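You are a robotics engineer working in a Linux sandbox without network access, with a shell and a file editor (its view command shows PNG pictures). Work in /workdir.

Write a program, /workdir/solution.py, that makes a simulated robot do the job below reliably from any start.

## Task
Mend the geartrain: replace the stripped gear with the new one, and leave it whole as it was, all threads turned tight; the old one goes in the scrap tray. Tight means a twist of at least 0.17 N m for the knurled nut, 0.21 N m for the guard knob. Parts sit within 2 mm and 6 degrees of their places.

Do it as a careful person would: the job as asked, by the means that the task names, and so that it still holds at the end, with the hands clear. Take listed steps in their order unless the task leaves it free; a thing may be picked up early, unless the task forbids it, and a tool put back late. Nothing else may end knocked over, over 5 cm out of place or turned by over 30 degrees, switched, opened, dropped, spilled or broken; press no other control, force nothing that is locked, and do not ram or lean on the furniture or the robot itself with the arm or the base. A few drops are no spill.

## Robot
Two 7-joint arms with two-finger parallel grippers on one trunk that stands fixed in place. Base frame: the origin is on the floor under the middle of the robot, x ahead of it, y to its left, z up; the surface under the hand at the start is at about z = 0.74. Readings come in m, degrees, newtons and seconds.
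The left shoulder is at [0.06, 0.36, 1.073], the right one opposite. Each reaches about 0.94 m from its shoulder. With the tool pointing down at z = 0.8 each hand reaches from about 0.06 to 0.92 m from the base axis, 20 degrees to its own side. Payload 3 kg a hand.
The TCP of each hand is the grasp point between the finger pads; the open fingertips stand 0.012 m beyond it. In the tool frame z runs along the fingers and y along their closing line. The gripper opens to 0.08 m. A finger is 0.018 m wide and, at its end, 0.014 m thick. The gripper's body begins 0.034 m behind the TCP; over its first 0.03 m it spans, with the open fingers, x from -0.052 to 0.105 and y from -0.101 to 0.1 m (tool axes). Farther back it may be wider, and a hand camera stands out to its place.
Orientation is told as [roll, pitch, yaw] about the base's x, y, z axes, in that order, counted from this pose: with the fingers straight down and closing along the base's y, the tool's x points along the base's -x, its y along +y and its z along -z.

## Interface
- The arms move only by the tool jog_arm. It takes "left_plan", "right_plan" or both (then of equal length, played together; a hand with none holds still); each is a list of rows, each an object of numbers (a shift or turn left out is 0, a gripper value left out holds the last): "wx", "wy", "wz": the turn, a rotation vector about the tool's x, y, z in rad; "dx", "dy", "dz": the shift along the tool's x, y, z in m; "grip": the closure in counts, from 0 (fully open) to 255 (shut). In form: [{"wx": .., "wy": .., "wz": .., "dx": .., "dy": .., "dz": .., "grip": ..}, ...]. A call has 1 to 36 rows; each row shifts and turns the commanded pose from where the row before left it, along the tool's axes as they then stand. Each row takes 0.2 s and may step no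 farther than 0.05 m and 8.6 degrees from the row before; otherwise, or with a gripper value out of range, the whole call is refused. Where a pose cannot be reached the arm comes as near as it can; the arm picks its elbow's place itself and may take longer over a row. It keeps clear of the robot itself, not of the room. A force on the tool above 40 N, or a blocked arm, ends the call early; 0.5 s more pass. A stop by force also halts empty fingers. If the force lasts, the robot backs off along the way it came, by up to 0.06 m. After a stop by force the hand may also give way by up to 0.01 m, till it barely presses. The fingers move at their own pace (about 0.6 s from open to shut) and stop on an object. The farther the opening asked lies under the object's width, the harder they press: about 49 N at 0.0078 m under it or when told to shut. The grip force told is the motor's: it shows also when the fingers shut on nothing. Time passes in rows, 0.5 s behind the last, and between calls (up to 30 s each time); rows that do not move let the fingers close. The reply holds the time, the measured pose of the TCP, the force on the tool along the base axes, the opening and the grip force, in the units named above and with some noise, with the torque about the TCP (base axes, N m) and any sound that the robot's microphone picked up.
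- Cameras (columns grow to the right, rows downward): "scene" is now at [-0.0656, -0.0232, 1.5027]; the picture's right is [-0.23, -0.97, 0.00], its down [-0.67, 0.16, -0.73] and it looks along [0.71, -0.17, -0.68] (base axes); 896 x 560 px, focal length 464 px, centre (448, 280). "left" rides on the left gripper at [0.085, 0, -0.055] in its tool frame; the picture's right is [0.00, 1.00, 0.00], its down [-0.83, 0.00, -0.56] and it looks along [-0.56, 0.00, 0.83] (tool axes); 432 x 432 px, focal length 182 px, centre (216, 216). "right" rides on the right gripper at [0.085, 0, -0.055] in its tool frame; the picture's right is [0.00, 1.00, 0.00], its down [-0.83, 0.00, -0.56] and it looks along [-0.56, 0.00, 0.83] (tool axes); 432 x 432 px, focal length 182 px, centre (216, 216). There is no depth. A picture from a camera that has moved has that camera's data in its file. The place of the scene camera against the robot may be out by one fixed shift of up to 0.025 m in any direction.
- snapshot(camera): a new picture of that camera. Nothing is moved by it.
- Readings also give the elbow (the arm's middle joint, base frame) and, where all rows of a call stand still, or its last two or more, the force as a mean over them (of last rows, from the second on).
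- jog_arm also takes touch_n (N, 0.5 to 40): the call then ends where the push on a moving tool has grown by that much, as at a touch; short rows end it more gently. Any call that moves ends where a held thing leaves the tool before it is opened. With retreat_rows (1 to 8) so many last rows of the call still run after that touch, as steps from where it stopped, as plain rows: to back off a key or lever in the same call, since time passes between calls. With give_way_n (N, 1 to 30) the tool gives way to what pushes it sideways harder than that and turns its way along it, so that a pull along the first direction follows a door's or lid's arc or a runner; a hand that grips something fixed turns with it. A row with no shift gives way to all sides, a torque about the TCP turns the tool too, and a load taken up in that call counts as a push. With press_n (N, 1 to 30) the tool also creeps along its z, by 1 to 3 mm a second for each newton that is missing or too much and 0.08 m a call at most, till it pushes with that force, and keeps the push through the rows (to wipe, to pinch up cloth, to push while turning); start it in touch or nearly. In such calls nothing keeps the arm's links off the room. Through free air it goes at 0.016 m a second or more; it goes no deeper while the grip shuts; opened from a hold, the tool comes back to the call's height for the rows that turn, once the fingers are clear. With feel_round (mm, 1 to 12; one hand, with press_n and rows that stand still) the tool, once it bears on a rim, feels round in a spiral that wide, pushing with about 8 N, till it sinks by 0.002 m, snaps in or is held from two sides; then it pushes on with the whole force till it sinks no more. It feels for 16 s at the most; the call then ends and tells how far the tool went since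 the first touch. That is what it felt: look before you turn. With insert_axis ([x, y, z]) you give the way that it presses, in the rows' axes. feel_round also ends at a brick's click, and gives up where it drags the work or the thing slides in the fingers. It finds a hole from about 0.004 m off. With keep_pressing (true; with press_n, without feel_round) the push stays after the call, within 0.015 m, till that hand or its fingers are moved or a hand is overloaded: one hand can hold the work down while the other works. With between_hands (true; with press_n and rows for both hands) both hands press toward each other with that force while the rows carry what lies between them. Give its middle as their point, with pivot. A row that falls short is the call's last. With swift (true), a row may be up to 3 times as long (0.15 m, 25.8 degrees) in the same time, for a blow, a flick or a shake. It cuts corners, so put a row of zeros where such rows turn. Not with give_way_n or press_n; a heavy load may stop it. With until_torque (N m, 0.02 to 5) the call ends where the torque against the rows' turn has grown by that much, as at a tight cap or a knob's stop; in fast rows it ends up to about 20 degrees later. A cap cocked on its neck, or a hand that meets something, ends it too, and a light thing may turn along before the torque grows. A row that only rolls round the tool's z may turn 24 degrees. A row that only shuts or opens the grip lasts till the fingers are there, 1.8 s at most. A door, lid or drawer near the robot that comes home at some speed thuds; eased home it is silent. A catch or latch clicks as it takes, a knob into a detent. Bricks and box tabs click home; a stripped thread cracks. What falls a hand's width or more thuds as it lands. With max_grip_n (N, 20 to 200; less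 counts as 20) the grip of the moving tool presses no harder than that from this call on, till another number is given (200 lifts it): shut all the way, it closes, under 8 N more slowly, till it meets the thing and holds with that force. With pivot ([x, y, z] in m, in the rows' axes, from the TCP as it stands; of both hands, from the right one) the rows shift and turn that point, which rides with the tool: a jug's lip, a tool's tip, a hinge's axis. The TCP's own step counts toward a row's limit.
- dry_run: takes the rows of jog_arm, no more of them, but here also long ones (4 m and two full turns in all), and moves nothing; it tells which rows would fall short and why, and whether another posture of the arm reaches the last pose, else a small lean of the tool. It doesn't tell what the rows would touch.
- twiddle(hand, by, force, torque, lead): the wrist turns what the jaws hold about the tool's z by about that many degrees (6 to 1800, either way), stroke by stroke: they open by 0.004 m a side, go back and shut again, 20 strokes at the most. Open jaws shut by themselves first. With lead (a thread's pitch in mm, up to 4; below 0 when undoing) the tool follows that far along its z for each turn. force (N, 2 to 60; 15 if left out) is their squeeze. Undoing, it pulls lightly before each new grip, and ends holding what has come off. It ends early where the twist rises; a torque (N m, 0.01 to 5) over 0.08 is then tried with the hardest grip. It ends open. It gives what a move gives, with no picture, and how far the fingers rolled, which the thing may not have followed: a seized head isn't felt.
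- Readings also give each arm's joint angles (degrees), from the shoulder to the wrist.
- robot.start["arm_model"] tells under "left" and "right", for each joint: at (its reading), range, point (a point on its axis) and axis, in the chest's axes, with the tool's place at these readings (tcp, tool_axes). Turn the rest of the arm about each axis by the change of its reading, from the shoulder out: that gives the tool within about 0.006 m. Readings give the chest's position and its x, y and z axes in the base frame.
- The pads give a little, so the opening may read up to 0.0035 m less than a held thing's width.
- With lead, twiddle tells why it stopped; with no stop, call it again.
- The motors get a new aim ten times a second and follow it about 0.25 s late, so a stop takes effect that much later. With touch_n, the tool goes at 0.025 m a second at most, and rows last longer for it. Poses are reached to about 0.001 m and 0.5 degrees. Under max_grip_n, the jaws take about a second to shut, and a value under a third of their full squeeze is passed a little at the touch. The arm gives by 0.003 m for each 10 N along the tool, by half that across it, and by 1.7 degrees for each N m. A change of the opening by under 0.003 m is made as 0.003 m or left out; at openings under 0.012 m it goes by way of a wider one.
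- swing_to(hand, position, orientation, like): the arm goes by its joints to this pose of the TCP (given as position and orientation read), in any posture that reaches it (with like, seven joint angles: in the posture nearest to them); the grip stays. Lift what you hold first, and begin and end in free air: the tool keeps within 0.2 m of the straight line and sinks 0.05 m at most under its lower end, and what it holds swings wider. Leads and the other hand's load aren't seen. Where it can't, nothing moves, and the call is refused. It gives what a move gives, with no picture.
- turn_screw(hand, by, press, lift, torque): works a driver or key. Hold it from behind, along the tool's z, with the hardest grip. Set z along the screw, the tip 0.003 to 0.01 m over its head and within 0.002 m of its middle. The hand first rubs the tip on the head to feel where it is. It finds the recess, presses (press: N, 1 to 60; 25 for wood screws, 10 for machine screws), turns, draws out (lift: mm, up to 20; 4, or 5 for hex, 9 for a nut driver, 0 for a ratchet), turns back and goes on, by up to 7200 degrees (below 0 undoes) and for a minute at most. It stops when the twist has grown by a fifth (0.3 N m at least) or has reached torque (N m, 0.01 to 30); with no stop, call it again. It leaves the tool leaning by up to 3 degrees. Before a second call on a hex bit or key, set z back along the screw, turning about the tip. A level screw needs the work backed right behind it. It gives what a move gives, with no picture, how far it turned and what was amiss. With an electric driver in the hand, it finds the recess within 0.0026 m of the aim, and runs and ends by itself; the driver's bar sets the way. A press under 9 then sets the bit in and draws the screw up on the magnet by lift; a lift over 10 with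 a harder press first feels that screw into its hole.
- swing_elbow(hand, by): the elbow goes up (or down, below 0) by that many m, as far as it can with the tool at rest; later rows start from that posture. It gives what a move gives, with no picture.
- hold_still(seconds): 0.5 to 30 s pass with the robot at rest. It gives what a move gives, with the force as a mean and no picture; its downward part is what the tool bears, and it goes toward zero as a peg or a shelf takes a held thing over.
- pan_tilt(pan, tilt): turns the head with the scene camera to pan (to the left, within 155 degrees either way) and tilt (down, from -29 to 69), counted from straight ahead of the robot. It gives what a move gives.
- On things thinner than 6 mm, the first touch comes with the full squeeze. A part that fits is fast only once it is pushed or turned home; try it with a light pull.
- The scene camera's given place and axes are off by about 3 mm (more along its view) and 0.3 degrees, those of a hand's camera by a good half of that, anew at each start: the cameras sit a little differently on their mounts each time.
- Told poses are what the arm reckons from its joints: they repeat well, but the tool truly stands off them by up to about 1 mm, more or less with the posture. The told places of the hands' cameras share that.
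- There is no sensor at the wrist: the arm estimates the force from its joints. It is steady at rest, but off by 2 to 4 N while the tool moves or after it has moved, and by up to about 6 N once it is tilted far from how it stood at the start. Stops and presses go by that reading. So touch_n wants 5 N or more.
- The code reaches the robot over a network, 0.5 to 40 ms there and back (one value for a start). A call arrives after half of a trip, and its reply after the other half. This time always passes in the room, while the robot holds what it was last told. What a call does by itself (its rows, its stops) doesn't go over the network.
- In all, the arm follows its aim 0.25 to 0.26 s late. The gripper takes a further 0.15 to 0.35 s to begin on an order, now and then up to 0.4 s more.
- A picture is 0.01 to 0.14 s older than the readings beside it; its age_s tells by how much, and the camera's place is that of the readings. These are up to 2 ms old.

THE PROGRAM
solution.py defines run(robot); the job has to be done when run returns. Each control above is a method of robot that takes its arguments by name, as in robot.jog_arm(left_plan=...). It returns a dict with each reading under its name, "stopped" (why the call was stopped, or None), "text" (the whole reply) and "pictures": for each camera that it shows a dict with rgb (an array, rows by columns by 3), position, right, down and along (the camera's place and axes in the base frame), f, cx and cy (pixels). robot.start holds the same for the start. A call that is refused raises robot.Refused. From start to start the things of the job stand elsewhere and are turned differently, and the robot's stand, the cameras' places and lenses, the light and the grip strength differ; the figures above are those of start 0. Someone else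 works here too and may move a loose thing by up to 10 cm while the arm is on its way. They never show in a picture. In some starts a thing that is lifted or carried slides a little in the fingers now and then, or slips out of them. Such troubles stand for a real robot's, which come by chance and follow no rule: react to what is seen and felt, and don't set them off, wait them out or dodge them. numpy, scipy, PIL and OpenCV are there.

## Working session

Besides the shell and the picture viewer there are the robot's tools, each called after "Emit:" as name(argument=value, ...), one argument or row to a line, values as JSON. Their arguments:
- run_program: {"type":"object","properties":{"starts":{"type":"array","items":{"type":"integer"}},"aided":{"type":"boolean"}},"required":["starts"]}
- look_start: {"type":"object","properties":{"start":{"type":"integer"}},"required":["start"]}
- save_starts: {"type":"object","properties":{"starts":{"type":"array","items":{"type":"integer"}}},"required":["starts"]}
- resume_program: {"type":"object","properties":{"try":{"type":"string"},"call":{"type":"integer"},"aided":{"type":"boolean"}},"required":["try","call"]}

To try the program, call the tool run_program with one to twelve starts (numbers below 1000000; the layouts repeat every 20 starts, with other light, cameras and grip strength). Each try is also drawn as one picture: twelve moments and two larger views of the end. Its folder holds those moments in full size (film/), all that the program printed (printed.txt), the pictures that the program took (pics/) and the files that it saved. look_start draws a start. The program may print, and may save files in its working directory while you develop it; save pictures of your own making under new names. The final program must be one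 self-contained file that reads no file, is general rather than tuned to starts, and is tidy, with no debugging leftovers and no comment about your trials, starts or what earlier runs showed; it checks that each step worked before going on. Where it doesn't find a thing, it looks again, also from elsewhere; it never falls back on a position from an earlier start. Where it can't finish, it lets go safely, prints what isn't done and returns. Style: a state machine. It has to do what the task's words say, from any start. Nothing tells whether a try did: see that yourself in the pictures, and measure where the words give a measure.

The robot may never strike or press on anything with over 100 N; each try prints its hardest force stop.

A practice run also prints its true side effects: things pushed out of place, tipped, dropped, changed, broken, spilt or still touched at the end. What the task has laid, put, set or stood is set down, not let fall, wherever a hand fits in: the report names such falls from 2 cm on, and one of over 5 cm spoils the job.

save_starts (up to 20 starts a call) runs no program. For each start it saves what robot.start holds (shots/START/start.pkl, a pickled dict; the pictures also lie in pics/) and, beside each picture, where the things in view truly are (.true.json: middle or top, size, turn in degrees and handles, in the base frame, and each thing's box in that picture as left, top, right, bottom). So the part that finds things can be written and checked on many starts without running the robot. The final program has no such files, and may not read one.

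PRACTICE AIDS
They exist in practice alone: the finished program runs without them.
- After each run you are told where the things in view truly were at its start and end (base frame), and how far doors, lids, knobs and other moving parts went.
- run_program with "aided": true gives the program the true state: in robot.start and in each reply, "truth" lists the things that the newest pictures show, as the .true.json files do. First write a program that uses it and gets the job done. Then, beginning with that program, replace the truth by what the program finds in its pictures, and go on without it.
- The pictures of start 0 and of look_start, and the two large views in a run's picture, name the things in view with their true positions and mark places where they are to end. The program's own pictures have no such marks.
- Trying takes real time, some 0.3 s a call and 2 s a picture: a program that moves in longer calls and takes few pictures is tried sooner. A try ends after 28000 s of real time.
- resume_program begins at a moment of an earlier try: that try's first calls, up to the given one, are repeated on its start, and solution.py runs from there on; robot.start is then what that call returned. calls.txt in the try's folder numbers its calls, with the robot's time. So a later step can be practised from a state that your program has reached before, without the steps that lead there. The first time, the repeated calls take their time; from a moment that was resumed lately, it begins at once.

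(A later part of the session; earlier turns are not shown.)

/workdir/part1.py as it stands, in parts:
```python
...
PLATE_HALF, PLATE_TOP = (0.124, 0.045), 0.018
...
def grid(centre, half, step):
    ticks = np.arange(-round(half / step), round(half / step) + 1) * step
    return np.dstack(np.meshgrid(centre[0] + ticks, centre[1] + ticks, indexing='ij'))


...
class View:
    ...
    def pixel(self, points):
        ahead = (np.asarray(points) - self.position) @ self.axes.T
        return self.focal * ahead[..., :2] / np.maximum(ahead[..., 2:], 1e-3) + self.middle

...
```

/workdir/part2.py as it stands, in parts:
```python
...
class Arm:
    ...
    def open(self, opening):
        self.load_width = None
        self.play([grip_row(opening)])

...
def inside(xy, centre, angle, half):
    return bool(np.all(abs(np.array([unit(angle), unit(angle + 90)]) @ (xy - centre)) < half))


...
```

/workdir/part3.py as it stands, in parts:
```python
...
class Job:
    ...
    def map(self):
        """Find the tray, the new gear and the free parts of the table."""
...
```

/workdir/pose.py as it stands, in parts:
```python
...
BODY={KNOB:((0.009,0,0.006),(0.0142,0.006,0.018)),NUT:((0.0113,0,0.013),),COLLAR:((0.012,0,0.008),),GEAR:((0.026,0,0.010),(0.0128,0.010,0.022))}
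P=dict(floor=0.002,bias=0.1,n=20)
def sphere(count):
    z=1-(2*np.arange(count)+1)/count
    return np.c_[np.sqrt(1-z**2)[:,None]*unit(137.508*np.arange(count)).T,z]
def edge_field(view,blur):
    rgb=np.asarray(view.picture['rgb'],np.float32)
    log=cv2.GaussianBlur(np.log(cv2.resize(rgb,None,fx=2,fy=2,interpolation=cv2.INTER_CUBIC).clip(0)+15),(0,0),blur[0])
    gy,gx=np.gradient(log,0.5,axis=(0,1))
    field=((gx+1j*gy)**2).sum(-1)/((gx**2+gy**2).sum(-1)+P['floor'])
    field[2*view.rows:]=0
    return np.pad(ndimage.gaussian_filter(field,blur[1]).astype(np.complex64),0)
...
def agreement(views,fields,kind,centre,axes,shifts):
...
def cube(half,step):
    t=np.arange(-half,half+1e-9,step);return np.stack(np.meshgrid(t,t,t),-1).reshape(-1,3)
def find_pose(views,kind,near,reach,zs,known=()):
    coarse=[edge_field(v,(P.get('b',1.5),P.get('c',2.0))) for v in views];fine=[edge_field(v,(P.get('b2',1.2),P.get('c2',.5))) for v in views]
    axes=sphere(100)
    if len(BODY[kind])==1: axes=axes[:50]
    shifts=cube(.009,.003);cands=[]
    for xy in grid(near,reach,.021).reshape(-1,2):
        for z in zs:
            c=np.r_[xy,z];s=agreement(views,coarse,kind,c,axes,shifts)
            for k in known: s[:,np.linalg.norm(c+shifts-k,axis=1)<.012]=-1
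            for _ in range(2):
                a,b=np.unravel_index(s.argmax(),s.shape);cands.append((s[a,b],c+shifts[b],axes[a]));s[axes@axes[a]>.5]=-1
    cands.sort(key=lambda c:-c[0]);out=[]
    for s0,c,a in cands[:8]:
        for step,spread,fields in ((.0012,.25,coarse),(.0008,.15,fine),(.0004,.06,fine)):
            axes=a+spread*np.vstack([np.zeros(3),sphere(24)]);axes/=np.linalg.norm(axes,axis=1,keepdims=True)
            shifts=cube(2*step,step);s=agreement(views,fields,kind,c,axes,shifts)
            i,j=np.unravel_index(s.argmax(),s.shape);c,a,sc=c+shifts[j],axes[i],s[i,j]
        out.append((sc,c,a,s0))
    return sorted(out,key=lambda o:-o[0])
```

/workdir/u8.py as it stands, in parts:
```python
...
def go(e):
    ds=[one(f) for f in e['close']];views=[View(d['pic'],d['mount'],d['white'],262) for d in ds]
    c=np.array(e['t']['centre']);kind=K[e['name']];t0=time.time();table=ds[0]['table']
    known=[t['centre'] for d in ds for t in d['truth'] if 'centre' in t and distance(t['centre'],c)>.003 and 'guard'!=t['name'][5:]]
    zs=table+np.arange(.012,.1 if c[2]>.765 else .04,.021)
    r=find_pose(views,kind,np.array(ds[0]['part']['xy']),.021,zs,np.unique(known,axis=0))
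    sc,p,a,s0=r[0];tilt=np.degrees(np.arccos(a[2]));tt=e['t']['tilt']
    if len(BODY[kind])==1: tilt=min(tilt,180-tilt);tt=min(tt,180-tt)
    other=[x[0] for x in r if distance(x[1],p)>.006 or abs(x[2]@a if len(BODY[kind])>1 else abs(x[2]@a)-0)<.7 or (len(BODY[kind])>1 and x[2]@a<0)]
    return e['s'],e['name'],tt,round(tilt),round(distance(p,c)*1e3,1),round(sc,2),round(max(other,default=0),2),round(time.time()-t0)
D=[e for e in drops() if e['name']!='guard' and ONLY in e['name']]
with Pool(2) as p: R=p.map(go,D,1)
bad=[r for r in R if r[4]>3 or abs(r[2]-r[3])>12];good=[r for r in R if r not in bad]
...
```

```bash
cd /workdir && python3 - <<'E'
s=open('pose.py').read()
s=s.replace("P.get('b',1.5)","P.get('b',1.0)").replace("P.get('b2',1.2),P.get('c2',.5)","P.get('b2',1.0),P.get('c2',.8)")
s=s[:s.index('def find_pose')]+'''def find_pose(views,kind,tiles,known=()):
    coarse=[edge_field(v,(P.get('b',1.0),P.get('c',2.0))) for v in views];fine=[edge_field(v,(P.get('b2',1.0),P.get('c2',.8))) for v in views]
    axes=sphere(100)
    if len(BODY[kind])==1: axes=axes[:50]
    shifts=cube(.009,.003);cands=[]
    busy=np.min([ndimage.map_coordinates(ndimage.maximum_filter(abs(f),25),2*v.pixel(tiles).T[::-1],order=0,cval=P.get('out',0)) for v,f in zip(views,coarse)],axis=0)
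    tiles=tiles[busy>P.get('busy',.4)]
    for c in tiles:
            s=agreement(views,coarse,kind,c,axes,shifts)
            s[:,np.linalg.norm((c+shifts)[:,None]-known,axis=-1).min(1)<.012]=-1
            for _ in range(2):
                a,b=np.unravel_index(s.argmax(),s.shape);cands.append((s[a,b],c+shifts[b],axes[a]));s[axes@axes[a]>.5]=-1
    cands.sort(key=lambda c:-c[0]);out=[]
    for s0,c,a in cands[:P.get('top',10)]:
        for step,spread,fields in ((.0012,.25,coarse),(.0008,.15,fine),(.0004,.06,fine)):
            axes=a+spread*np.vstack([np.zeros(3),sphere(24)]);axes/=np.linalg.norm(axes,axis=1,keepdims=True)
            shifts=cube(2*step,step);s=agreement(views,fields,kind,c,axes,shifts)
            i,j=np.unravel_index(s.argmax(),s.shape);c,a,sc=c+shifts[j],axes[i],s[i,j]
        out.append((sc,c,a,len(tiles)))
    return sorted(out,key=lambda o:-o[0])
'''
open('pose.py','w').write(s)
s=open('u8.py').read()
s=s.replace("ONLY=''","ONLY='';HIGH=0").replace("e['close']]","e['high' if HIGH else 'close']]")
s=s.replace("""    r=find_pose(views,kind,np.array(ds[0]['part']['xy']),.021,zs,np.unique(known,axis=0))
""","""    tiles=np.array([np.r_[xy,z] for xy in grid(np.array(ds[0]['part']['xy']),.021,.021).reshape(-1,2) for z in zs])
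    if HIGH:
        ctr=np.array([t['centre'] for t in ds[0]['truth'] if t['name']=='large gear'][0])[:2]+(0,.046)
        tiles=np.array([np.r_[xy,z] for xy in grid(ds[0]['p'][:2],.147,.021).reshape(-1,2) if -.23<xy[0]-ctr[0]<.08 for z in table+np.arange(.012,.1 if inside(xy,ctr,90,np.add(PLATE_HALF,.03)) else .04,.021)])
        if abs(c[:2]-ds[0]['p'][:2]).max()>.15: return None
    r=find_pose(views,kind,tiles,np.unique(known,axis=0))
    if not r: return e['s'],e['name'],0,0,999,0,0,0,0
""").replace("round(time.time()-t0)\n","s0,round(time.time()-t0)\n").replace("R=p.map(go,D,1)","R=[r for r in p.map(go,D,1) if r]")
open('u8.py','w').write(s)
E
export OMP_NUM_THREADS=1 OPENBLAS_NUM_THREADS=1; python3 u8.py; timeout 480 python3 u8.py "HIGH=1"
```

```text
57 / 61 err 1.05 tilt 2.2 time 1.6
knob [(0.5, 0.39), (0.51, 0.38), (0.52, 0.49), (0.57, 0.38), (0.62, 0.42), (0.62, 0.43), (0.63, 0.57)]
nut [(0.65, 0.37), (0.68, 0.36), (0.72, 0.46), (0.72, 0.47), (0.77, 0.44), (0.81, 0.47), (0.83, 0.46)]
collar [(0.58, 0.4), (0.6, 0.4), (0.67, 0.38), (0.68, 0.41), (0.71, 0.34), (0.76, 0.28), (0.76, 0.38)]
gear [(0.34, 0.24), (0.37, 0.33), (0.39, 0.32), (0.41, 0.27), (0.42, 0.22), (0.44, 0.24), (0.49, 0.22)]
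2 right knob 0 14 83.9 0.41 0.4 28 3
4 right knob 0 15 85.3 0.39 0.3 27 3
4 left knob 0 0 999 0 0 0 0
12 right knob 0 1 83.3 0.4 0.34 26 3
22 / 58 err 1.7 tilt 4.3 time 11.7
knob [(0.62, 0.57), (0.63, 0.58), (0.63, 0.58), (0.64, 0.52), (0.65, 0.5), (0.67, 0.5), (0.78, 0.56)]
nut [(0.85, 0.61), (0.85, 0.64), (0.85, 0.66), (0.86, 0.65), (0.86, 0.67), (0.88, 0.64), (0.88, 0.66)]
collar [(0.71, 0.71), (0.83, 0.71), (0.84, 0.67), (0.87, 0.65), (0.87, 0.7), (0.88, 0.81)]
gear [(0.6, 0.6)]
1 left knob 0 5 4.0 0.73 0.56 250 13
1 stripped gear 19 111 102.5 0.67 0.6 345 20
1 new gear 29 116 125.0 0.65 0.63 306 18
2 nut 89 17 85.2 0.66 0.66 250 4
2 collar 0 4 4.5 0.91 0.76 274 4
2 stripped gear 0 118 90.3 0.49 0.48 275 16
2 new gear 21 114 87.1 0.47 0.47 237 15
3 right knob 180 6 2.2 0.79 0.72 223 14
3 collar 53 3 52.5 0.84 0.7 300 5
3 stripped gear 20 110 116.0 0.65 0.59 327 22
3 new gear 23 112 137.8 0.65 0.64 329 19
4 left knob 180 10 4.0 0.72 0.71 235 13
4 nut 89 66 105.4 0.66 0.64 269 4
4 stripped gear 0 110 118.9 0.6 0.58 297 17
4 new gear 4 112 139.4 0.69 0.68 301 19
6 left knob 180 9 3.0 0.73 0.69 266 16
6 nut 90 65 47.0 0.62 0.62 273 4
6 new gear 29 116 94.7 0.67 0.64 295 17
8 left knob 180 9 5.6 0.65 0.62 258 14
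8 collar 90 18 54.2 0.71 0.68 308 5
8 stripped gear 10 111 57.3 0.61 0.59 336 20
12 right knob 0 14 2.1 0.64 0.58 205 11
12 collar 0 13 28.5 0.83 0.81 267 4
12 stripped gear 178 113 84.6 0.71 0.68 284 17
12 new gear 155 114 116.4 0.69 0.67 296 18
14 right knob 137 43 2.5 0.62 0.6 220 12
14 stripped gear 5 99 122.9 0.52 0.5 321 18
14 new gear 90 77 138.5 0.5 0.5 281 15
15 left knob 180 4 3.2 0.75 0.68 275 16
15 stripped gear 180 107 149.4 0.56 0.55 374 20
15 new gear 61 115 156.0 0.7 0.63 353 20
16 right knob 180 3 2.9 0.73 0.71 227 13
16 left knob 90 70 132.8 0.61 0.51 242 13
16 stripped gear 8 116 97.3 0.63 0.62 283 15
16 new gear 160 117 113.8 0.64 0.62 284 17
18 collar 90 70 120.6 0.7 0.64 270 4
```

```bash
cd /workdir && ls && wc -l part*.py && cat build.sh && cat part1.py
```

```text
aided1.py
build.sh
collect.py
core.py
dev.py
drops.py
ex1.py
ex2.py
ex3.py
ex4.py
ex5.py
ex6.py
ex7.py
hist.py
ids.py
lg.sh
lib0.py
lib1.py
mont.py
mounts.pkl
obs.pkl
part1.py
part2.py
part3.py
pics
pk.py
pose.py
probe.py
runs
shots
sl.py
solution.py
start0
t1.py
t2.py
t3.py
t4.py
t5.py
t6.py
u1.py
u2.py
u3.py
u4.py
u5.py
u6.py
u7.py
u8.py
v0.py
v1.py
view
  324 part1.py
  320 part2.py
  617 part3.py
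 1261 total
cat part1.py part2.py part3.py > core.py; cat core.py "$@" > solution.py; python3 -c "import ast;ast.parse(open('solution.py').read())"
"""Mend the geartrain: take it apart, swap the stripped gear for the new one, and screw it together again.

The right hand does the work, guided by its own camera. A state machine takes each part through one errand
(park it, scrap it or fit it) and goes back to looking for the part whenever it is not where it should be.
Lengths are in metres and angles in degrees.
"""
from dataclasses import dataclass
from enum import Enum, auto

import cv2
import numpy as np
from scipy import ndimage, optimize
from scipy.spatial.transform import Rotation


@dataclass(frozen=True)
class Kind:
    """Shape of a part: its top face is a ring from bore to rim; it is gripped with the TCP `hold` above its foot."""
    height: float
    radius: float
    rim: float
    bore: float
    width: float
    hold: float


KNOB = Kind(height=0.019, radius=0.015, rim=0.0128, bore=0.0041, width=0.0288, hold=0.015)
NUT = Kind(height=0.013, radius=0.012, rim=0.0111, bore=0.0043, width=0.0217, hold=0.014)
COLLAR = Kind(height=0.008, radius=0.012, rim=0.0120, bore=0.0043, width=0.0229, hold=0.0138)
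GEAR = Kind(height=0.022, radius=0.028, rim=0.0128, bore=0.0069, width=0.0253, hold=0.025)
GUARD = Kind(height=0.005, radius=0.029, rim=0.0290, bore=0.0048, width=0.0136, hold=0.020)

# The geartrain. Heights count from the table.
PLATE_HALF, PLATE_TOP = (0.124, 0.045), 0.018
GUARD_HALF, HANDLE_HALF, HANDLE_TOP = (0.113, 0.0287), (0.021, 0.008), 0.027
POST_OFFSET, POST_TOP, SHAFT_TOP = 0.096, 0.091, 0.061
SEAT = {GEAR: 0.020, COLLAR: 0.042, NUT: 0.050, GUARD: 0.075, KNOB: 0.080}
TEETH, TEETH_TOP, PITCH_RADIUS_PER_TOOTH = 26, 0.010, 0.001
THREAD_PITCH, THREAD_LENGTH = 0.00125, 0.0075
TRAY_HALF, TRAY_TOP, TRAY_FLOOR = (0.06, 0.05), 0.028, 0.004

# Parts are carried along a lane in front of the geartrain, and parked in a row in front of that.
LANE, PARKING_ROW = 0.08, 0.165

# The robot.
TABLE_GUESS = 0.74
SHOULDER, UPRIGHT_REACH, WRIST_LENGTH = np.array([0.06, -0.36]), 0.79, 0.19
LEFT_HAND_REST = (0.42, 0.42, 1.12)
TOOL_DOWN = np.diag([-1.0, 1.0, -1.0])
FINGER_TIP, PALM, FULL_OPENING = 0.0124, 0.034, 0.08
CAMERA_AXES = ('right', 'down', 'along')
ROWS_ABOVE_FINGERS, ROWS_ABOVE_PALM = 262, 362


class Trouble(Exception):
    """A step did not work out and has to be tried anew."""


class Dropped(Trouble):
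    """The part left the fingers."""


class GiveUp(Exception):
    """The job cannot be finished."""


# ---------------------------------------------------------------------------------------------- geometry

def unit(angle):
    return np.array([np.cos(np.radians(angle)), np.sin(np.radians(angle))])


def bearing(vector):
    return np.degrees(np.arctan2(vector[1], vector[0]))


def distance(a, b):
    return float(np.linalg.norm(np.subtract(a, b)))


def wrap(angle, period=360.0):
    return (angle + period / 2) % period - period / 2


def placed(local, centre, angle):
    """Points of a frame that stands at `centre`, turned by `angle`."""
    return np.asarray(centre) + np.asarray(local) @ np.array([unit(angle), unit(angle + 90)])


def grid(centre, half, step):
    ticks = np.arange(-round(half / step), round(half / step) + 1) * step
    return np.dstack(np.meshgrid(centre[0] + ticks, centre[1] + ticks, indexing='ij'))


def polar(centre, radii, count=72):
    return np.asarray(centre) + np.multiply.outer(radii, unit(np.arange(count) * 360 / count).T)


def slab(centre, angle, half, top):
    """Points that cover the top of a box."""
    along, across = (np.linspace(-h, h, int(h / 0.003) + 2) for h in half)
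    points = placed(np.dstack(np.meshgrid(along, across)).reshape(-1, 2), centre, angle)
    return np.c_[points, np.full(len(points), top)]


def disc(centre, radius, top):
    """Points that cover the top of a cylinder."""
    points = polar(centre, np.array([radius / 2, radius]), 24).reshape(-1, 2)
    return np.c_[points, np.full(len(points), top)]


def wrist_range(xy):
    """The yaws that the wrist can take over a place."""
    outward = bearing(xy - SHOULDER)
    return outward - 80, outward + 140


def lean_at(xy):
    """How far (rad) the tool has to lean outward to reach a place."""
    return float(np.clip((distance(xy, SHOULDER) - UPRIGHT_REACH) / WRIST_LENGTH, 0, 0.6))


def tool_axes(xy, yaw):
    lean = Rotation.from_rotvec(np.r_[lean_at(xy) * unit(bearing(xy - SHOULDER) - 90), 0.0])
    return (lean * Rotation.from_euler('z', yaw, degrees=True)).as_matrix() @ TOOL_DOWN


def clearance(obstacles, position, axes, opening):
    """Room between the hand and the tops of the obstacles; room below the hand counts fourfold."""
    points = obstacles - position
    points[:, 2] = np.minimum(points[:, 2], 0.06)
    x, y, z = (points @ axes).T
    thickness = np.interp(z, (-PALM, FINGER_TIP), (0.026, 0.014))
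    fingers = np.max([abs(x) - 0.0105, abs(y) - opening / 2 - thickness, 4 * (z - FINGER_TIP)], axis=0)
    palm = np.max([abs(x) - 0.052, abs(y) - 0.101, 4 * (z + PALM)], axis=0)
    camera = np.max([-x, x - 0.105, abs(y) - 0.022, 4 * (z + PALM)], axis=0)
    return min(fingers.min(), palm.min(), camera.min())


def robust_solve(matrix, values, weights, scale=0.0003):
    """Weighted least squares that discounts outliers; gives the solution and the residuals."""
    trust = weights
    for _ in range(6):
        solution = np.linalg.lstsq(matrix * trust[:, None], values * trust, rcond=None)[0]
        residuals = matrix @ solution - values
        trust = weights / np.hypot(1, residuals / scale)
    return solution, residuals


# ------------------------------------------------------------------------------------------------ vision

class View:
    """A picture with its camera. `mount` corrects the camera's place and axes, `white` its colour cast."""

    def __init__(self, picture, mount=np.zeros(6), white=np.ones(3), rows=None):
        axes = np.array([picture[key] for key in CAMERA_AXES], float)
        self.picture = picture
        self.position = np.array(picture['position'], float) + mount[:3] @ axes
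        self.axes = Rotation.from_rotvec(mount[3:]).as_matrix() @ axes
        self.focal = picture['f']
        self.middle = np.array([picture['cx'], picture['cy']]) - 0.5
        self.white = white
        self.rows = rows or len(picture['rgb'])

    def pixel(self, points):
        ahead = (np.asarray(points) - self.position) @ self.axes.T
        return self.focal * ahead[..., :2] / np.maximum(ahead[..., 2:], 1e-3) + self.middle

    def on_level(self, pixel, z):
        ray = np.r_[(pixel - self.middle) / self.focal, 1.0] @ self.axes
        return self.position[:2] + ray[:2] * (z - self.position[2]) / ray[2]

    def sample(self, xy, z):
        """Colours at a 2-D array of places on the level z, and which of them the picture shows."""
        rgb = np.asarray(self.picture['rgb'], np.float32)
        pixels = self.pixel(np.dstack([xy, np.full(xy.shape[:2], z)])).astype(np.float32)
        seen = ((pixels >= 1) & (pixels < (rgb.shape[1] - 2, self.rows - 2))).all(-1)
        colours = cv2.remap(rgb, pixels.clip(-10, 2000), None, cv2.INTER_CUBIC, borderMode=cv2.BORDER_REPLICATE)
        return (colours.clip(0, 255) / self.white).astype(np.float32), seen

    def colour(self, centre, radii, z):
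        return np.median(self.sample(polar(centre, np.array(radii)), z)[0].reshape(-1, 3), axis=0)


def redness(rgb):
    return np.log((rgb[..., 0] + 10) / (rgb[..., 1] + 10))


def yellowness(rgb):
    return np.log((np.minimum(rgb[..., 0], rgb[..., 1]) + 10) / (rgb[..., 2] + 10))


def blobs(mask, xy):
    """The connected patches of a mask as arrays of places, largest first."""
    labels, _ = ndimage.label(ndimage.binary_opening(mask))
    sizes = np.bincount(labels.ravel())[1:]
    return [xy[labels == k + 1] for k in np.argsort(-sizes)[:5]]


def bounding_box(points):
    """Centre, direction of the long side, and half sizes of the smallest rectangle round the points."""
    centre, size, angle = cv2.minAreaRect((points * 1000).astype(np.float32))
    return np.array(centre) / 1000, wrap(angle + 90 * (size[0] < size[1]), 180), np.sort(size)[::-1] / 2000


def balanced(view, centre, half, z):
    """The colour cast of a camera, taking the table round `centre` for grey."""
    rgb, seen = view.sample(grid(centre, half, 0.005), z)
    typical = np.exp(np.median(np.log(rgb[seen] + 1) - np.log(rgb[seen] + 1).mean(-1, keepdims=True), axis=0))
    return view.white * typical


def geartrain_guesses(view, table):
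    """Middles of the green and yellow patches on the table that are about as large as the geartrain."""
    step = 0.004
    xy = grid((0.65, -0.1), 0.55, step)
    rgb, seen = view.sample(xy, table + 0.04)
    green = (redness(rgb) < -0.2) & (rgb[..., 1] > rgb[..., 2])
    olive = (yellowness(rgb) > 0.45) & (redness(rgb) < 0.25)
    patches = blobs(ndimage.binary_closing((green | olive) & seen & (xy[..., 0] > 0.3), iterations=2), xy)
    return [bounding_box(patch)[0] for patch in patches if 0.006 < len(patch) * step ** 2 < 0.08]


def find_rings(view, kind, centre, z, reach):
    """Places within reach where the level z shows the two circles of a part's top face, as (score, xy), best first."""
    step = 0.0006 if reach < 0.05 else 0.0008
    xy = grid(centre, reach + kind.rim + 0.004, step)
    rgb, seen = view.sample(xy, z)
    gx, gy = np.gradient(cv2.GaussianBlur(np.log(rgb + 15), (0, 0), 0.0005 / step), step * 1000, axis=(0, 1))
    energy = (gx ** 2 + gy ** 2).sum(-1)
    scale = seen / (energy + 0.0027)
    offset = grid((0, 0), kind.rim + 0.003, step)
    radius, angle = np.hypot(offset[..., 0], offset[..., 1]), np.arctan2(offset[..., 1], offset[..., 0])

    def band(middle, width):
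        weights = np.exp(-0.5 * ((radius - middle) / width) ** 2)
        return weights / weights.sum()

    def gather(field, kernel):
        return cv2.filter2D((field * scale).astype(np.float32), -1, kernel.astype(np.float32))

    circles = (band(kind.bore, 0.0005) + band(kind.rim, 0.0006)) / 2
    face = band((kind.bore + kind.rim) / 2, (kind.rim - kind.bore) / 10)
    score = (gather((gx ** 2 - gy ** 2).sum(-1), circles * np.cos(2 * angle))
             + gather(2 * (gx * gy).sum(-1), circles * np.sin(2 * angle)) - gather(energy, face) / 4)
    peaks = (score == cv2.dilate(score, np.ones((13, 13), np.uint8))) & (score > 0.25)
    peaks &= np.linalg.norm(xy - centre, axis=-1) < reach
    return sorted(zip(score[peaks].tolist(), xy[peaks]), key=lambda peak: -peak[0])[:12]


def fit_ring(view, kind, centre, z):
    """The exact middle of a part's top face, from the edges of its bore and rim."""
    count = 72
    outward = unit(np.arange(count) * 360 / count).T
    offsets = np.linspace(-0.0022, 0.0022, 45)
    for _ in range(3):
        matrix, values, weights = [], [], []
        for radius, which in ((kind.bore, (1, 0)), (kind.rim, (0, 1))):
            rgb, seen = view.sample(polar(centre, radius + offsets, count), z)
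            slope = ndimage.gaussian_filter(np.sqrt(rgb), (3, 0.7, 0), order=(1, 0, 0), mode=('nearest', 'wrap', 'nearest'))
            slope = np.linalg.norm(slope, axis=-1) * seen * np.exp(-0.5 * (offsets[:, None] / 0.002) ** 2)
            fluted = kind is KNOB and radius == kind.rim
            matrix.append(np.c_[outward, np.tile(which, (count, 1))])
            values.append(offsets[slope.argmax(0)])
            weights.append(np.minimum(slope.max(0) / (np.median(slope.max(0)) + 1e-6), 1) * (0.3 if fluted else 1))
        centre = centre + robust_solve(np.vstack(matrix), np.concatenate(values), np.concatenate(weights))[0][:2]
    return centre


def find_teeth(view, centre, z, count):
    """Direction of a tooth, and how plainly (0 to 1) a gear with that many teeth shows."""
    samples = 10 * count
    radii = count * PITCH_RADIUS_PER_TOOTH + np.array([-0.0045, -0.0035, -0.0008, 0, 0.0008])
    rgb, seen = view.sample(polar(centre, radii, samples), z)
    rgb = np.log(rgb + 15)
    face = ndimage.uniform_filter1d(rgb[:2].mean(0), 10, axis=0, mode='wrap')
    gaps = np.linalg.norm(rgb[2:].mean(0) - face, axis=-1)
    gaps -= ndimage.uniform_filter1d(gaps, 10, mode='wrap')
    gaps *= seen.all(0) / np.sqrt(ndimage.uniform_filter1d(gaps ** 2, 20, mode='wrap').clip(0) + 0.0004)
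    wave = -np.sqrt(2) * np.mean(gaps * np.exp(2j * np.pi * count * np.arange(samples) / samples))
    return np.degrees(np.angle(wave)) / count, abs(wave)


def fit_guard(view, centre, angle, z):
    """Middle, direction and excess half width of the guard, from its long edges and the hole nearest the camera."""
    side = 1 if (view.position[:2] - centre) @ unit(angle) > 0 else -1
    along = side * np.linspace(0.015, 0.095, 24)
    ring = unit(np.arange(24) * 15).T
    points = np.vstack([np.c_[along, np.full(24, GUARD_HALF[1])], np.c_[along, np.full(24, -GUARD_HALF[1])],
                        (side * POST_OFFSET, 0) + GUARD.bore * ring])
    normals = np.vstack([np.tile((0, 1), (24, 1)), np.tile((0, -1), (24, 1)), -ring])
    hole = np.arange(72) >= 48
    matrix = np.c_[normals, points[:, 0] * normals[:, 1] - points[:, 1] * normals[:, 0], ~hole, hole]
    for span in (0.006, 0.004, 0.003, 0.003):
        offsets = np.arange(-span, span, 0.0001)
        rgb, seen = view.sample(placed(points + np.multiply.outer(offsets, normals), centre, angle), z)
        fall = -ndimage.gaussian_filter1d(yellowness(rgb), 4, axis=0, order=1) * seen
        plain = fall.max(0) > 0.006
        shift, residuals = robust_solve(matrix, offsets[fall.argmax(0)], plain + 1e-3, span / 8)
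        centre, angle = placed(shift[:2], centre, angle), angle + np.degrees(shift[2])
    agreed = plain & (abs(residuals) < 0.0007)
    if agreed[hole].mean() < 0.6 or min(agreed[:24].mean(), agreed[24:48].mean()) < 0.5:
        return None
    return centre, angle, shift[3]


def find_box(view, tint, least, half, centre, z, tolerance):
    """Middle and direction of a coloured rectangle of known size on the level z, or None."""
    xy = grid(centre, 0.3, 0.0015)
    rgb, seen = view.sample(xy, z)
    for patch in blobs((tint(rgb) > least) & seen, xy):
        middle, angle, size = bounding_box(patch)
        if np.all(abs(size - half) < tolerance) and len(patch) * 0.0015 ** 2 > 2 * half[0] * half[1]:
            return middle, angle
    return None


def bare_table(view, xy, z):
    """Which places show smooth, grey table top, and which the picture shows at all."""
    rgb, seen = view.sample(xy, z)
    log = cv2.GaussianBlur(np.log(rgb + 15), (0, 0), 1.0)
    rough = np.linalg.norm(np.gradient(log, axis=(0, 1)), axis=(0, 3)) > 0.045
    tinted = np.ptp(cv2.GaussianBlur(log, (0, 0), 1.5), axis=-1) > 0.09
    return seen & ~rough & ~tinted, seen
```

```bash
cd /workdir && cat part2.py
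```

```text
def calibrate(sightings, places, z):
    """Camera mount and feature places that best explain sightings (picture, feature number, pixel) on the level z."""
    def misfit(guess):
        mount, lift, features = guess[:6], guess[6], guess[7:].reshape(-1, 2)
        errors = [(View(picture, mount).on_level(pixel, z + lift) - features[k]) / (0.002 * (picture['position'][2] - z))
                  for picture, k, pixel in sightings]
        return np.r_[np.ravel(errors), mount[:3] / 0.003, mount[3:] / 0.004, lift / 0.0003]

    best = optimize.least_squares(misfit, np.r_[np.zeros(7), np.ravel(places)], x_scale=0.001, loss='soft_l1').x
    return best[:6], best[7:].reshape(-1, 2)


# --------------------------------------------------------------------------------------------------- arm

def row(shift=(0, 0, 0), turn=(0, 0, 0)):
    return {key: float(value) for key, value in zip(('dx', 'dy', 'dz', 'wx', 'wy', 'wz'), (*shift, *turn))}


def grip_row(opening):
    return {**row(), 'grip': float(np.clip(255 * (1 - opening / FULL_OPENING), 0, 255))}


def twist_rows(clockwise, per_row=22.5):
    """Rows that roll the tool and follow the lead of the thread."""
    count = int(np.ceil(abs(clockwise) / per_row))
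    return [row((0, 0, THREAD_PITCH * clockwise / 360 / count), (0, 0, np.radians(clockwise) / count))] * count


def read_axes(orientation):
    return Rotation.from_euler('xyz', orientation, degrees=True).as_matrix() @ TOOL_DOWN


class Arm:
    """The right arm. Rows start from the commanded pose, so that pose is tracked as the aim."""

    def __init__(self, robot):
        self.robot = robot
        self.reading = robot.start
        self.load_width = None
        self.aim, self.aim_axes = self.position, self.axes
        picture = robot.start['pictures']['right']
        self.camera = np.array([picture['position'] - self.position, *(picture[key] for key in CAMERA_AXES)]) @ self.axes

    @property
    def position(self):
        return np.array(self.reading['right_position'], float)

    @property
    def axes(self):
        return read_axes(self.reading['right_orientation'])

    @property
    def opening(self):
        return self.reading['right_gripper_width']

    @property
    def yaw(self):
        middle = np.mean(wrist_range(self.aim[:2]))
        return middle + wrap(bearing(-self.aim_axes[:, 0]) - middle)

    def adopt(self, share=1.0):
        """Pull the aim toward the measured pose; right only while nothing loads the hand."""
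        turn = Rotation.from_matrix(self.aim_axes.T @ self.axes).as_rotvec()
        self.aim = self.aim + share * (self.position - self.aim)
        self.aim_axes = self.aim_axes @ Rotation.from_rotvec(share ** 2 * turn).as_matrix()

    def note(self, reading):
        self.reading = reading
        if self.load_width and self.opening < self.load_width - 0.006:
            self.load_width = None
            self.adopt()
            raise Dropped('it slipped out of the fingers')

    def play(self, rows, **options):
        """Run the rows; tell whether something stopped them."""
        for first in range(0, len(rows), 36):
            plan = rows[first:first + 36]
            reading = self.robot.jog_arm(right_plan=plan, **options)
            for step in plan:
                self.aim = self.aim + self.aim_axes @ [step['dx'], step['dy'], step['dz']]
                self.aim_axes = self.aim_axes @ Rotation.from_rotvec([step['wx'], step['wy'], step['wz']]).as_matrix()
            self.note(reading)
            if reading['stopped'] or 'feel_round' in options:
                self.adopt()
                return bool(reading['stopped'])
            if 'press_n' in options:
                self.aim[2] = self.position[2]
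        return False

    def rows_through(self, waypoints, step):
        """Rows that lead the aim through waypoints (position, yaw) in straight lines."""
        rows, position, axes, yaw = [], self.aim, self.aim_axes, self.yaw
        for goal, goal_yaw in waypoints:
            count = int(max(distance(goal, position) / step, abs(goal_yaw - yaw) / 8)) + 1
            for *point, yaw in np.linspace((*position, yaw), (*goal, goal_yaw), count + 1)[1:]:
                turn = Rotation.from_matrix(axes.T @ tool_axes(np.array(point[:2]), yaw)).as_rotvec()
                pieces = int(np.degrees(np.linalg.norm(turn)) / 8.4) + 1
                for _ in range(pieces):
                    rows.append(row((point - position) @ axes / pieces, turn / pieces))
                    axes = axes @ Rotation.from_rotvec(turn / pieces).as_matrix()
                position = np.array(point)
        return rows

    def follow(self, waypoints, step=0.025, **options):
        """Go through free air."""
        stopped = self.play(self.rows_through(waypoints, step), **options)
        if stopped or distance(self.position, self.aim) > 0.005:
            self.adopt()
            raise Trouble('the hand did not get where it was going')
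        self.adopt(0.5)

    def move(self, xy, z, yaw=None, **options):
        self.follow([(np.r_[xy, z], self.yaw if yaw is None else yaw)], **options)

    def shift(self, xy, z, step=0.004, **options):
        """Go a short way, maybe in touch with something; tell whether that stopped the hand."""
        return self.play(self.rows_through([(np.r_[xy, z], self.yaw)], step), **options)

    def feel_down(self, z, touch_n=7):
        """Sink till the hand touches, at most to a little under z; tell how far above z it stands."""
        if self.aim[2] > z + 0.012 and self.shift(self.aim[:2], z + 0.008, touch_n=touch_n):
            return self.position[2] - z
        self.shift(self.aim[:2], z - 0.005, step=0.002, touch_n=touch_n)
        return self.position[2] - z

    def roll_to(self, yaw):
        """Spin the open hand about its own axis."""
        rows = [{**step, 'dz': 0.0} for step in twist_rows(self.yaw - yaw)] if abs(self.yaw - yaw) > 1 else []
        if self.play(rows):
            raise Trouble('the wrist was stopped')
        self.adopt(0.5)

    def open(self, opening):
        self.load_width = None
        self.play([grip_row(opening)])

    def shut(self):
        self.play([grip_row(0)])

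    def comes_along(self, lift):
        """Pull gently at the gripped part; if its thread holds it, give way again."""
        start = self.position[2]
        self.play([row((0, 0, -lift / 2))] * 2 + [row()])
        if self.position[2] - start > 0.4 * lift:
            return True
        self.shift(self.aim[:2], start)
        return False

    def picture(self):
        """A picture from the hand, with the camera placed by the pose of the tool that it rides on."""
        self.note(self.robot.hold_still(seconds=0.5))
        picture = self.robot.snapshot(camera='right')['pictures']['right']
        place, *axes = self.camera @ self.axes.T
        return {**picture, 'position': self.position + place, **dict(zip(CAMERA_AXES, axes))}

    def rest_left_hand(self):
        way = (LEFT_HAND_REST - np.array(self.reading['left_position'])) @ read_axes(self.reading['left_orientation'])
        count = int(np.linalg.norm(way) / 0.04) + 1
        self.note(self.robot.jog_arm(left_plan=[row(way / count)] * count))


# ------------------------------------------------------------------------------------------------- bench

@dataclass(eq=False)
class Part:
    """A part, its place on the geartrain (home), and where it is now; `foot` counts from the table."""
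    name: str
    kind: Kind
    home: np.ndarray
    xy: np.ndarray
    foot: float
    angle: float = 0.0
    mounted: bool = False
    held: bool = False
    rusty: bool = False

    def points(self, table):
        foot = table + self.foot
        if self.kind is GUARD:
            return np.vstack([slab(self.xy, self.angle, GUARD_HALF, foot + GUARD.height),
                              slab(self.xy, self.angle, HANDLE_HALF, foot + HANDLE_TOP)])
        if self.kind is GEAR:
            return np.vstack([disc(self.xy, GEAR.radius, foot + TEETH_TOP), disc(self.xy, GEAR.rim, foot + GEAR.height)])
        return disc(self.xy, self.kind.radius, foot + self.kind.height)

    def fits(self, view, xy, z):
        """Whether the ring that shows at xy has this part's colour."""
        kind = self.kind
        face = view.colour(xy, np.linspace(kind.bore, kind.rim, 7)[2:5], z)
        if kind is GEAR and find_teeth(view, xy, z - GEAR.height + TEETH_TOP, TEETH)[1] < (0.12 if self.rusty else 0.25):
            return False
        if kind is NUT:
            return yellowness(face) > 0.2
        return redness(face) > 0.1 if self.rusty else abs(redness(face)) < 0.15 and abs(yellowness(face)) < 0.3


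def inside(xy, centre, angle, half):
    return bool(np.all(abs(np.array([unit(angle), unit(angle + 90)]) @ (xy - centre)) < half))


class Bench:
    """What is known of the table and the things on it."""
    CELL = 0.002

    def __init__(self, knob_places):
        self.table = TABLE_GUESS
        self.parts = []
        self.shafts = []
        self.tray = None
        self.set_posts(knob_places)
        self.cells = grid(self.centre, 0.45, self.CELL)
        self.bare = np.zeros(self.cells.shape[:2], bool)
        self.seen = np.zeros(self.cells.shape[:2], bool)
        self.clutter = np.empty((0, 3))

    def set_posts(self, places):
        self.posts = sorted(places, key=lambda xy: xy[1])
        self.centre = np.mean(self.posts, axis=0)
        self.angle = bearing(self.posts[1] - self.posts[0])
        self.facing = self.angle - 90

    def at(self, left, front):
        return placed((left, front), self.centre, self.angle)

    def local(self, xy):
        """How far a place lies to the left and in front of the geartrain's middle."""
        return np.array([unit(self.angle), unit(self.angle + 90)]) @ (xy - self.centre)

    def by_lane(self, start, goal):
        """Corners of the way for a carried part, which keeps it over bare table as long as can be."""
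        if distance(start, goal) < 0.04:
            return [start, goal]
        return [start, self.at(self.local(start)[0], LANE), self.at(self.local(goal)[0], LANE), goal]

    def add_view(self, view):
        bare, seen = bare_table(view, self.cells, self.table)
        self.bare |= bare
        self.seen |= seen

    def finish_map(self):
        """Keep the one large bare patch, and take what stands behind the geartrain for tall."""
        labels, _ = ndimage.label(ndimage.binary_opening(self.bare, iterations=2))
        self.bare = labels == np.bincount(labels.ravel())[1:].argmax() + 1
        specks, _ = ndimage.label(~self.bare)
        self.bare |= np.bincount(specks.ravel())[specks] < 15
        covered = ~self.bare & ((self.cells - self.centre) @ unit(self.facing) > 0.07)
        for xy, radius in [(self.tray[0], 0.09)] + [(part.xy, 0.05) for part in self.parts]:
            covered &= np.linalg.norm(self.cells - xy, axis=-1) > radius
        tops = np.minimum(2 * self.CELL * ndimage.distance_transform_edt(covered), 0.16)
        self.clutter = np.dstack([self.cells, tops])[::4, ::4][(covered & self.seen)[::4, ::4]]

    def obstacles(self, apart_from=None):
        """Points on top of everything that the hand could meet, apart from one part and the shaft that it is on."""
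        table = self.table
        things = [self.clutter + (0, 0, table), slab(self.centre, self.angle, PLATE_HALF, table + PLATE_TOP)]
        things += [disc(post, 0.008, table + POST_TOP) for post in self.posts]
        for xy, count in self.shafts:
            things.append(disc(xy, NUT.radius, table + SEAT[NUT] + NUT.height))
            things.append(disc(xy, (count + 2) * PITCH_RADIUS_PER_TOOTH, table + SEAT[GEAR] + TEETH_TOP))
        if not self.shafts:
            things.append(slab(self.centre, self.angle, (0.08, 0.03), table + SEAT[NUT] + NUT.height))
        if self.tray:
            box = slab(*self.tray, TRAY_HALF, table + TRAY_TOP)
            things.append(box[[not inside(point[:2], *self.tray, np.subtract(TRAY_HALF, 0.006)) for point in box]])
        things += [part.points(table) for part in self.parts if not part.held and part is not apart_from]
        return np.vstack(things)

    def ground(self, xy, apart_from):
        """Height above the table of the flat thing on which a loose part would stand at xy."""
        levels = [0.0]
        if inside(xy, self.centre, self.angle, PLATE_HALF):
            levels.append(PLATE_TOP)
        if self.tray and inside(xy, *self.tray, TRAY_HALF):
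            levels.append(TRAY_FLOOR)
        for part in self.parts:
            if part.kind is GUARD and part is not apart_from and inside(xy, part.xy, part.angle, GUARD_HALF):
                levels.append(part.foot + GUARD.height)
        return max(levels)

    def best_yaw(self, part, xy, z, opening, yaws=None):
        """The yaw that leaves the hand most room with its TCP at xy, z, and that room."""
        obstacles = self.obstacles(part)
        reach = np.linalg.norm(obstacles[:, :2] - xy, axis=1)
        obstacles = obstacles[(reach > part.kind.radius + 0.001) & (reach < 0.16)]
        low, high = wrist_range(xy)
        yaws = [yaw for yaw in (np.arange(-180, 240, 5.0) if yaws is None else yaws) if low <= yaw <= high]
        rooms = [min(0.012, clearance(obstacles, np.r_[xy, z], tool_axes(xy, yaw), opening)) if len(obstacles) else 0.012
                 for yaw in yaws]
        return max(zip(yaws, rooms), key=lambda pair: pair[1] - 2e-5 * abs(pair[0] - self.facing - 10))

    def safe_height(self, obstacles, xy, yaw, load):
        """The lowest height at which the TCP may pass over xy with its load."""
        along, across = abs((obstacles[:, :2] - xy) @ np.array([unit(yaw), unit(yaw + 90)]).T).T
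        below = max(FINGER_TIP, load.kind.hold if load else 0) + 0.03 * lean_at(xy)
        reach = GUARD_HALF[0] + 0.012 if load and load.kind is GUARD else 0.042
        under_fingers = obstacles[(along < reach) & (across < (0.05 if load else 0.07)), 2]
        under_palm = obstacles[(along < 0.115) & (across < 0.115), 2]
        return max(np.max(under_fingers, initial=self.table + TRAY_TOP) + below + 0.009,
                   np.max(under_palm, initial=self.table) - PALM + 0.012 + 0.1 * lean_at(xy))

    def free_spot(self, part, near, taken=()):
        """The free place nearest to `near` where the part can be set down and picked up again."""
        free = self.bare.copy()
        things = [other.points(0) for other in self.parts if not other.held and not other.mounted and other is not part]
        for points in things + [slab(*self.tray, TRAY_HALF, 0), *taken]:
            index = np.round((points[:, :2] - self.cells[0, 0]) / self.CELL).astype(int).clip(0, len(free) - 1)
            free[index[:, 0], index[:, 1]] = False
        room = ndimage.distance_transform_edt(free) * self.CELL
        line = np.linspace(-0.088, 0.088, 9) if part.kind is GUARD else np.zeros(1)
        spots = [self.at(left, front) for left in np.arange(-0.32, 0.25, 0.01) for front in np.arange(0.09, 0.26, 0.005)]
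        for spot in sorted(spots, key=lambda xy: distance(xy, near) + 0.2 * (self.local(xy)[1] < LANE + 0.05)):
            index = np.round((spot + np.outer(line, unit(self.angle)) - self.cells[0, 0]) / self.CELL).astype(int)
            if room[index[:, 0], index[:, 1]].min() > max(0.039, part.kind.radius + 0.011) and not lean_at(spot):
                yaws = [self.angle] if part.kind is GUARD else None
                yaw, gap = self.best_yaw(part, spot, self.table + part.kind.hold, part.kind.width + 0.022, yaws)
                if gap > 0.006:
                    return spot, yaw
        raise GiveUp(f'there is no free place for the {part.name}')
```

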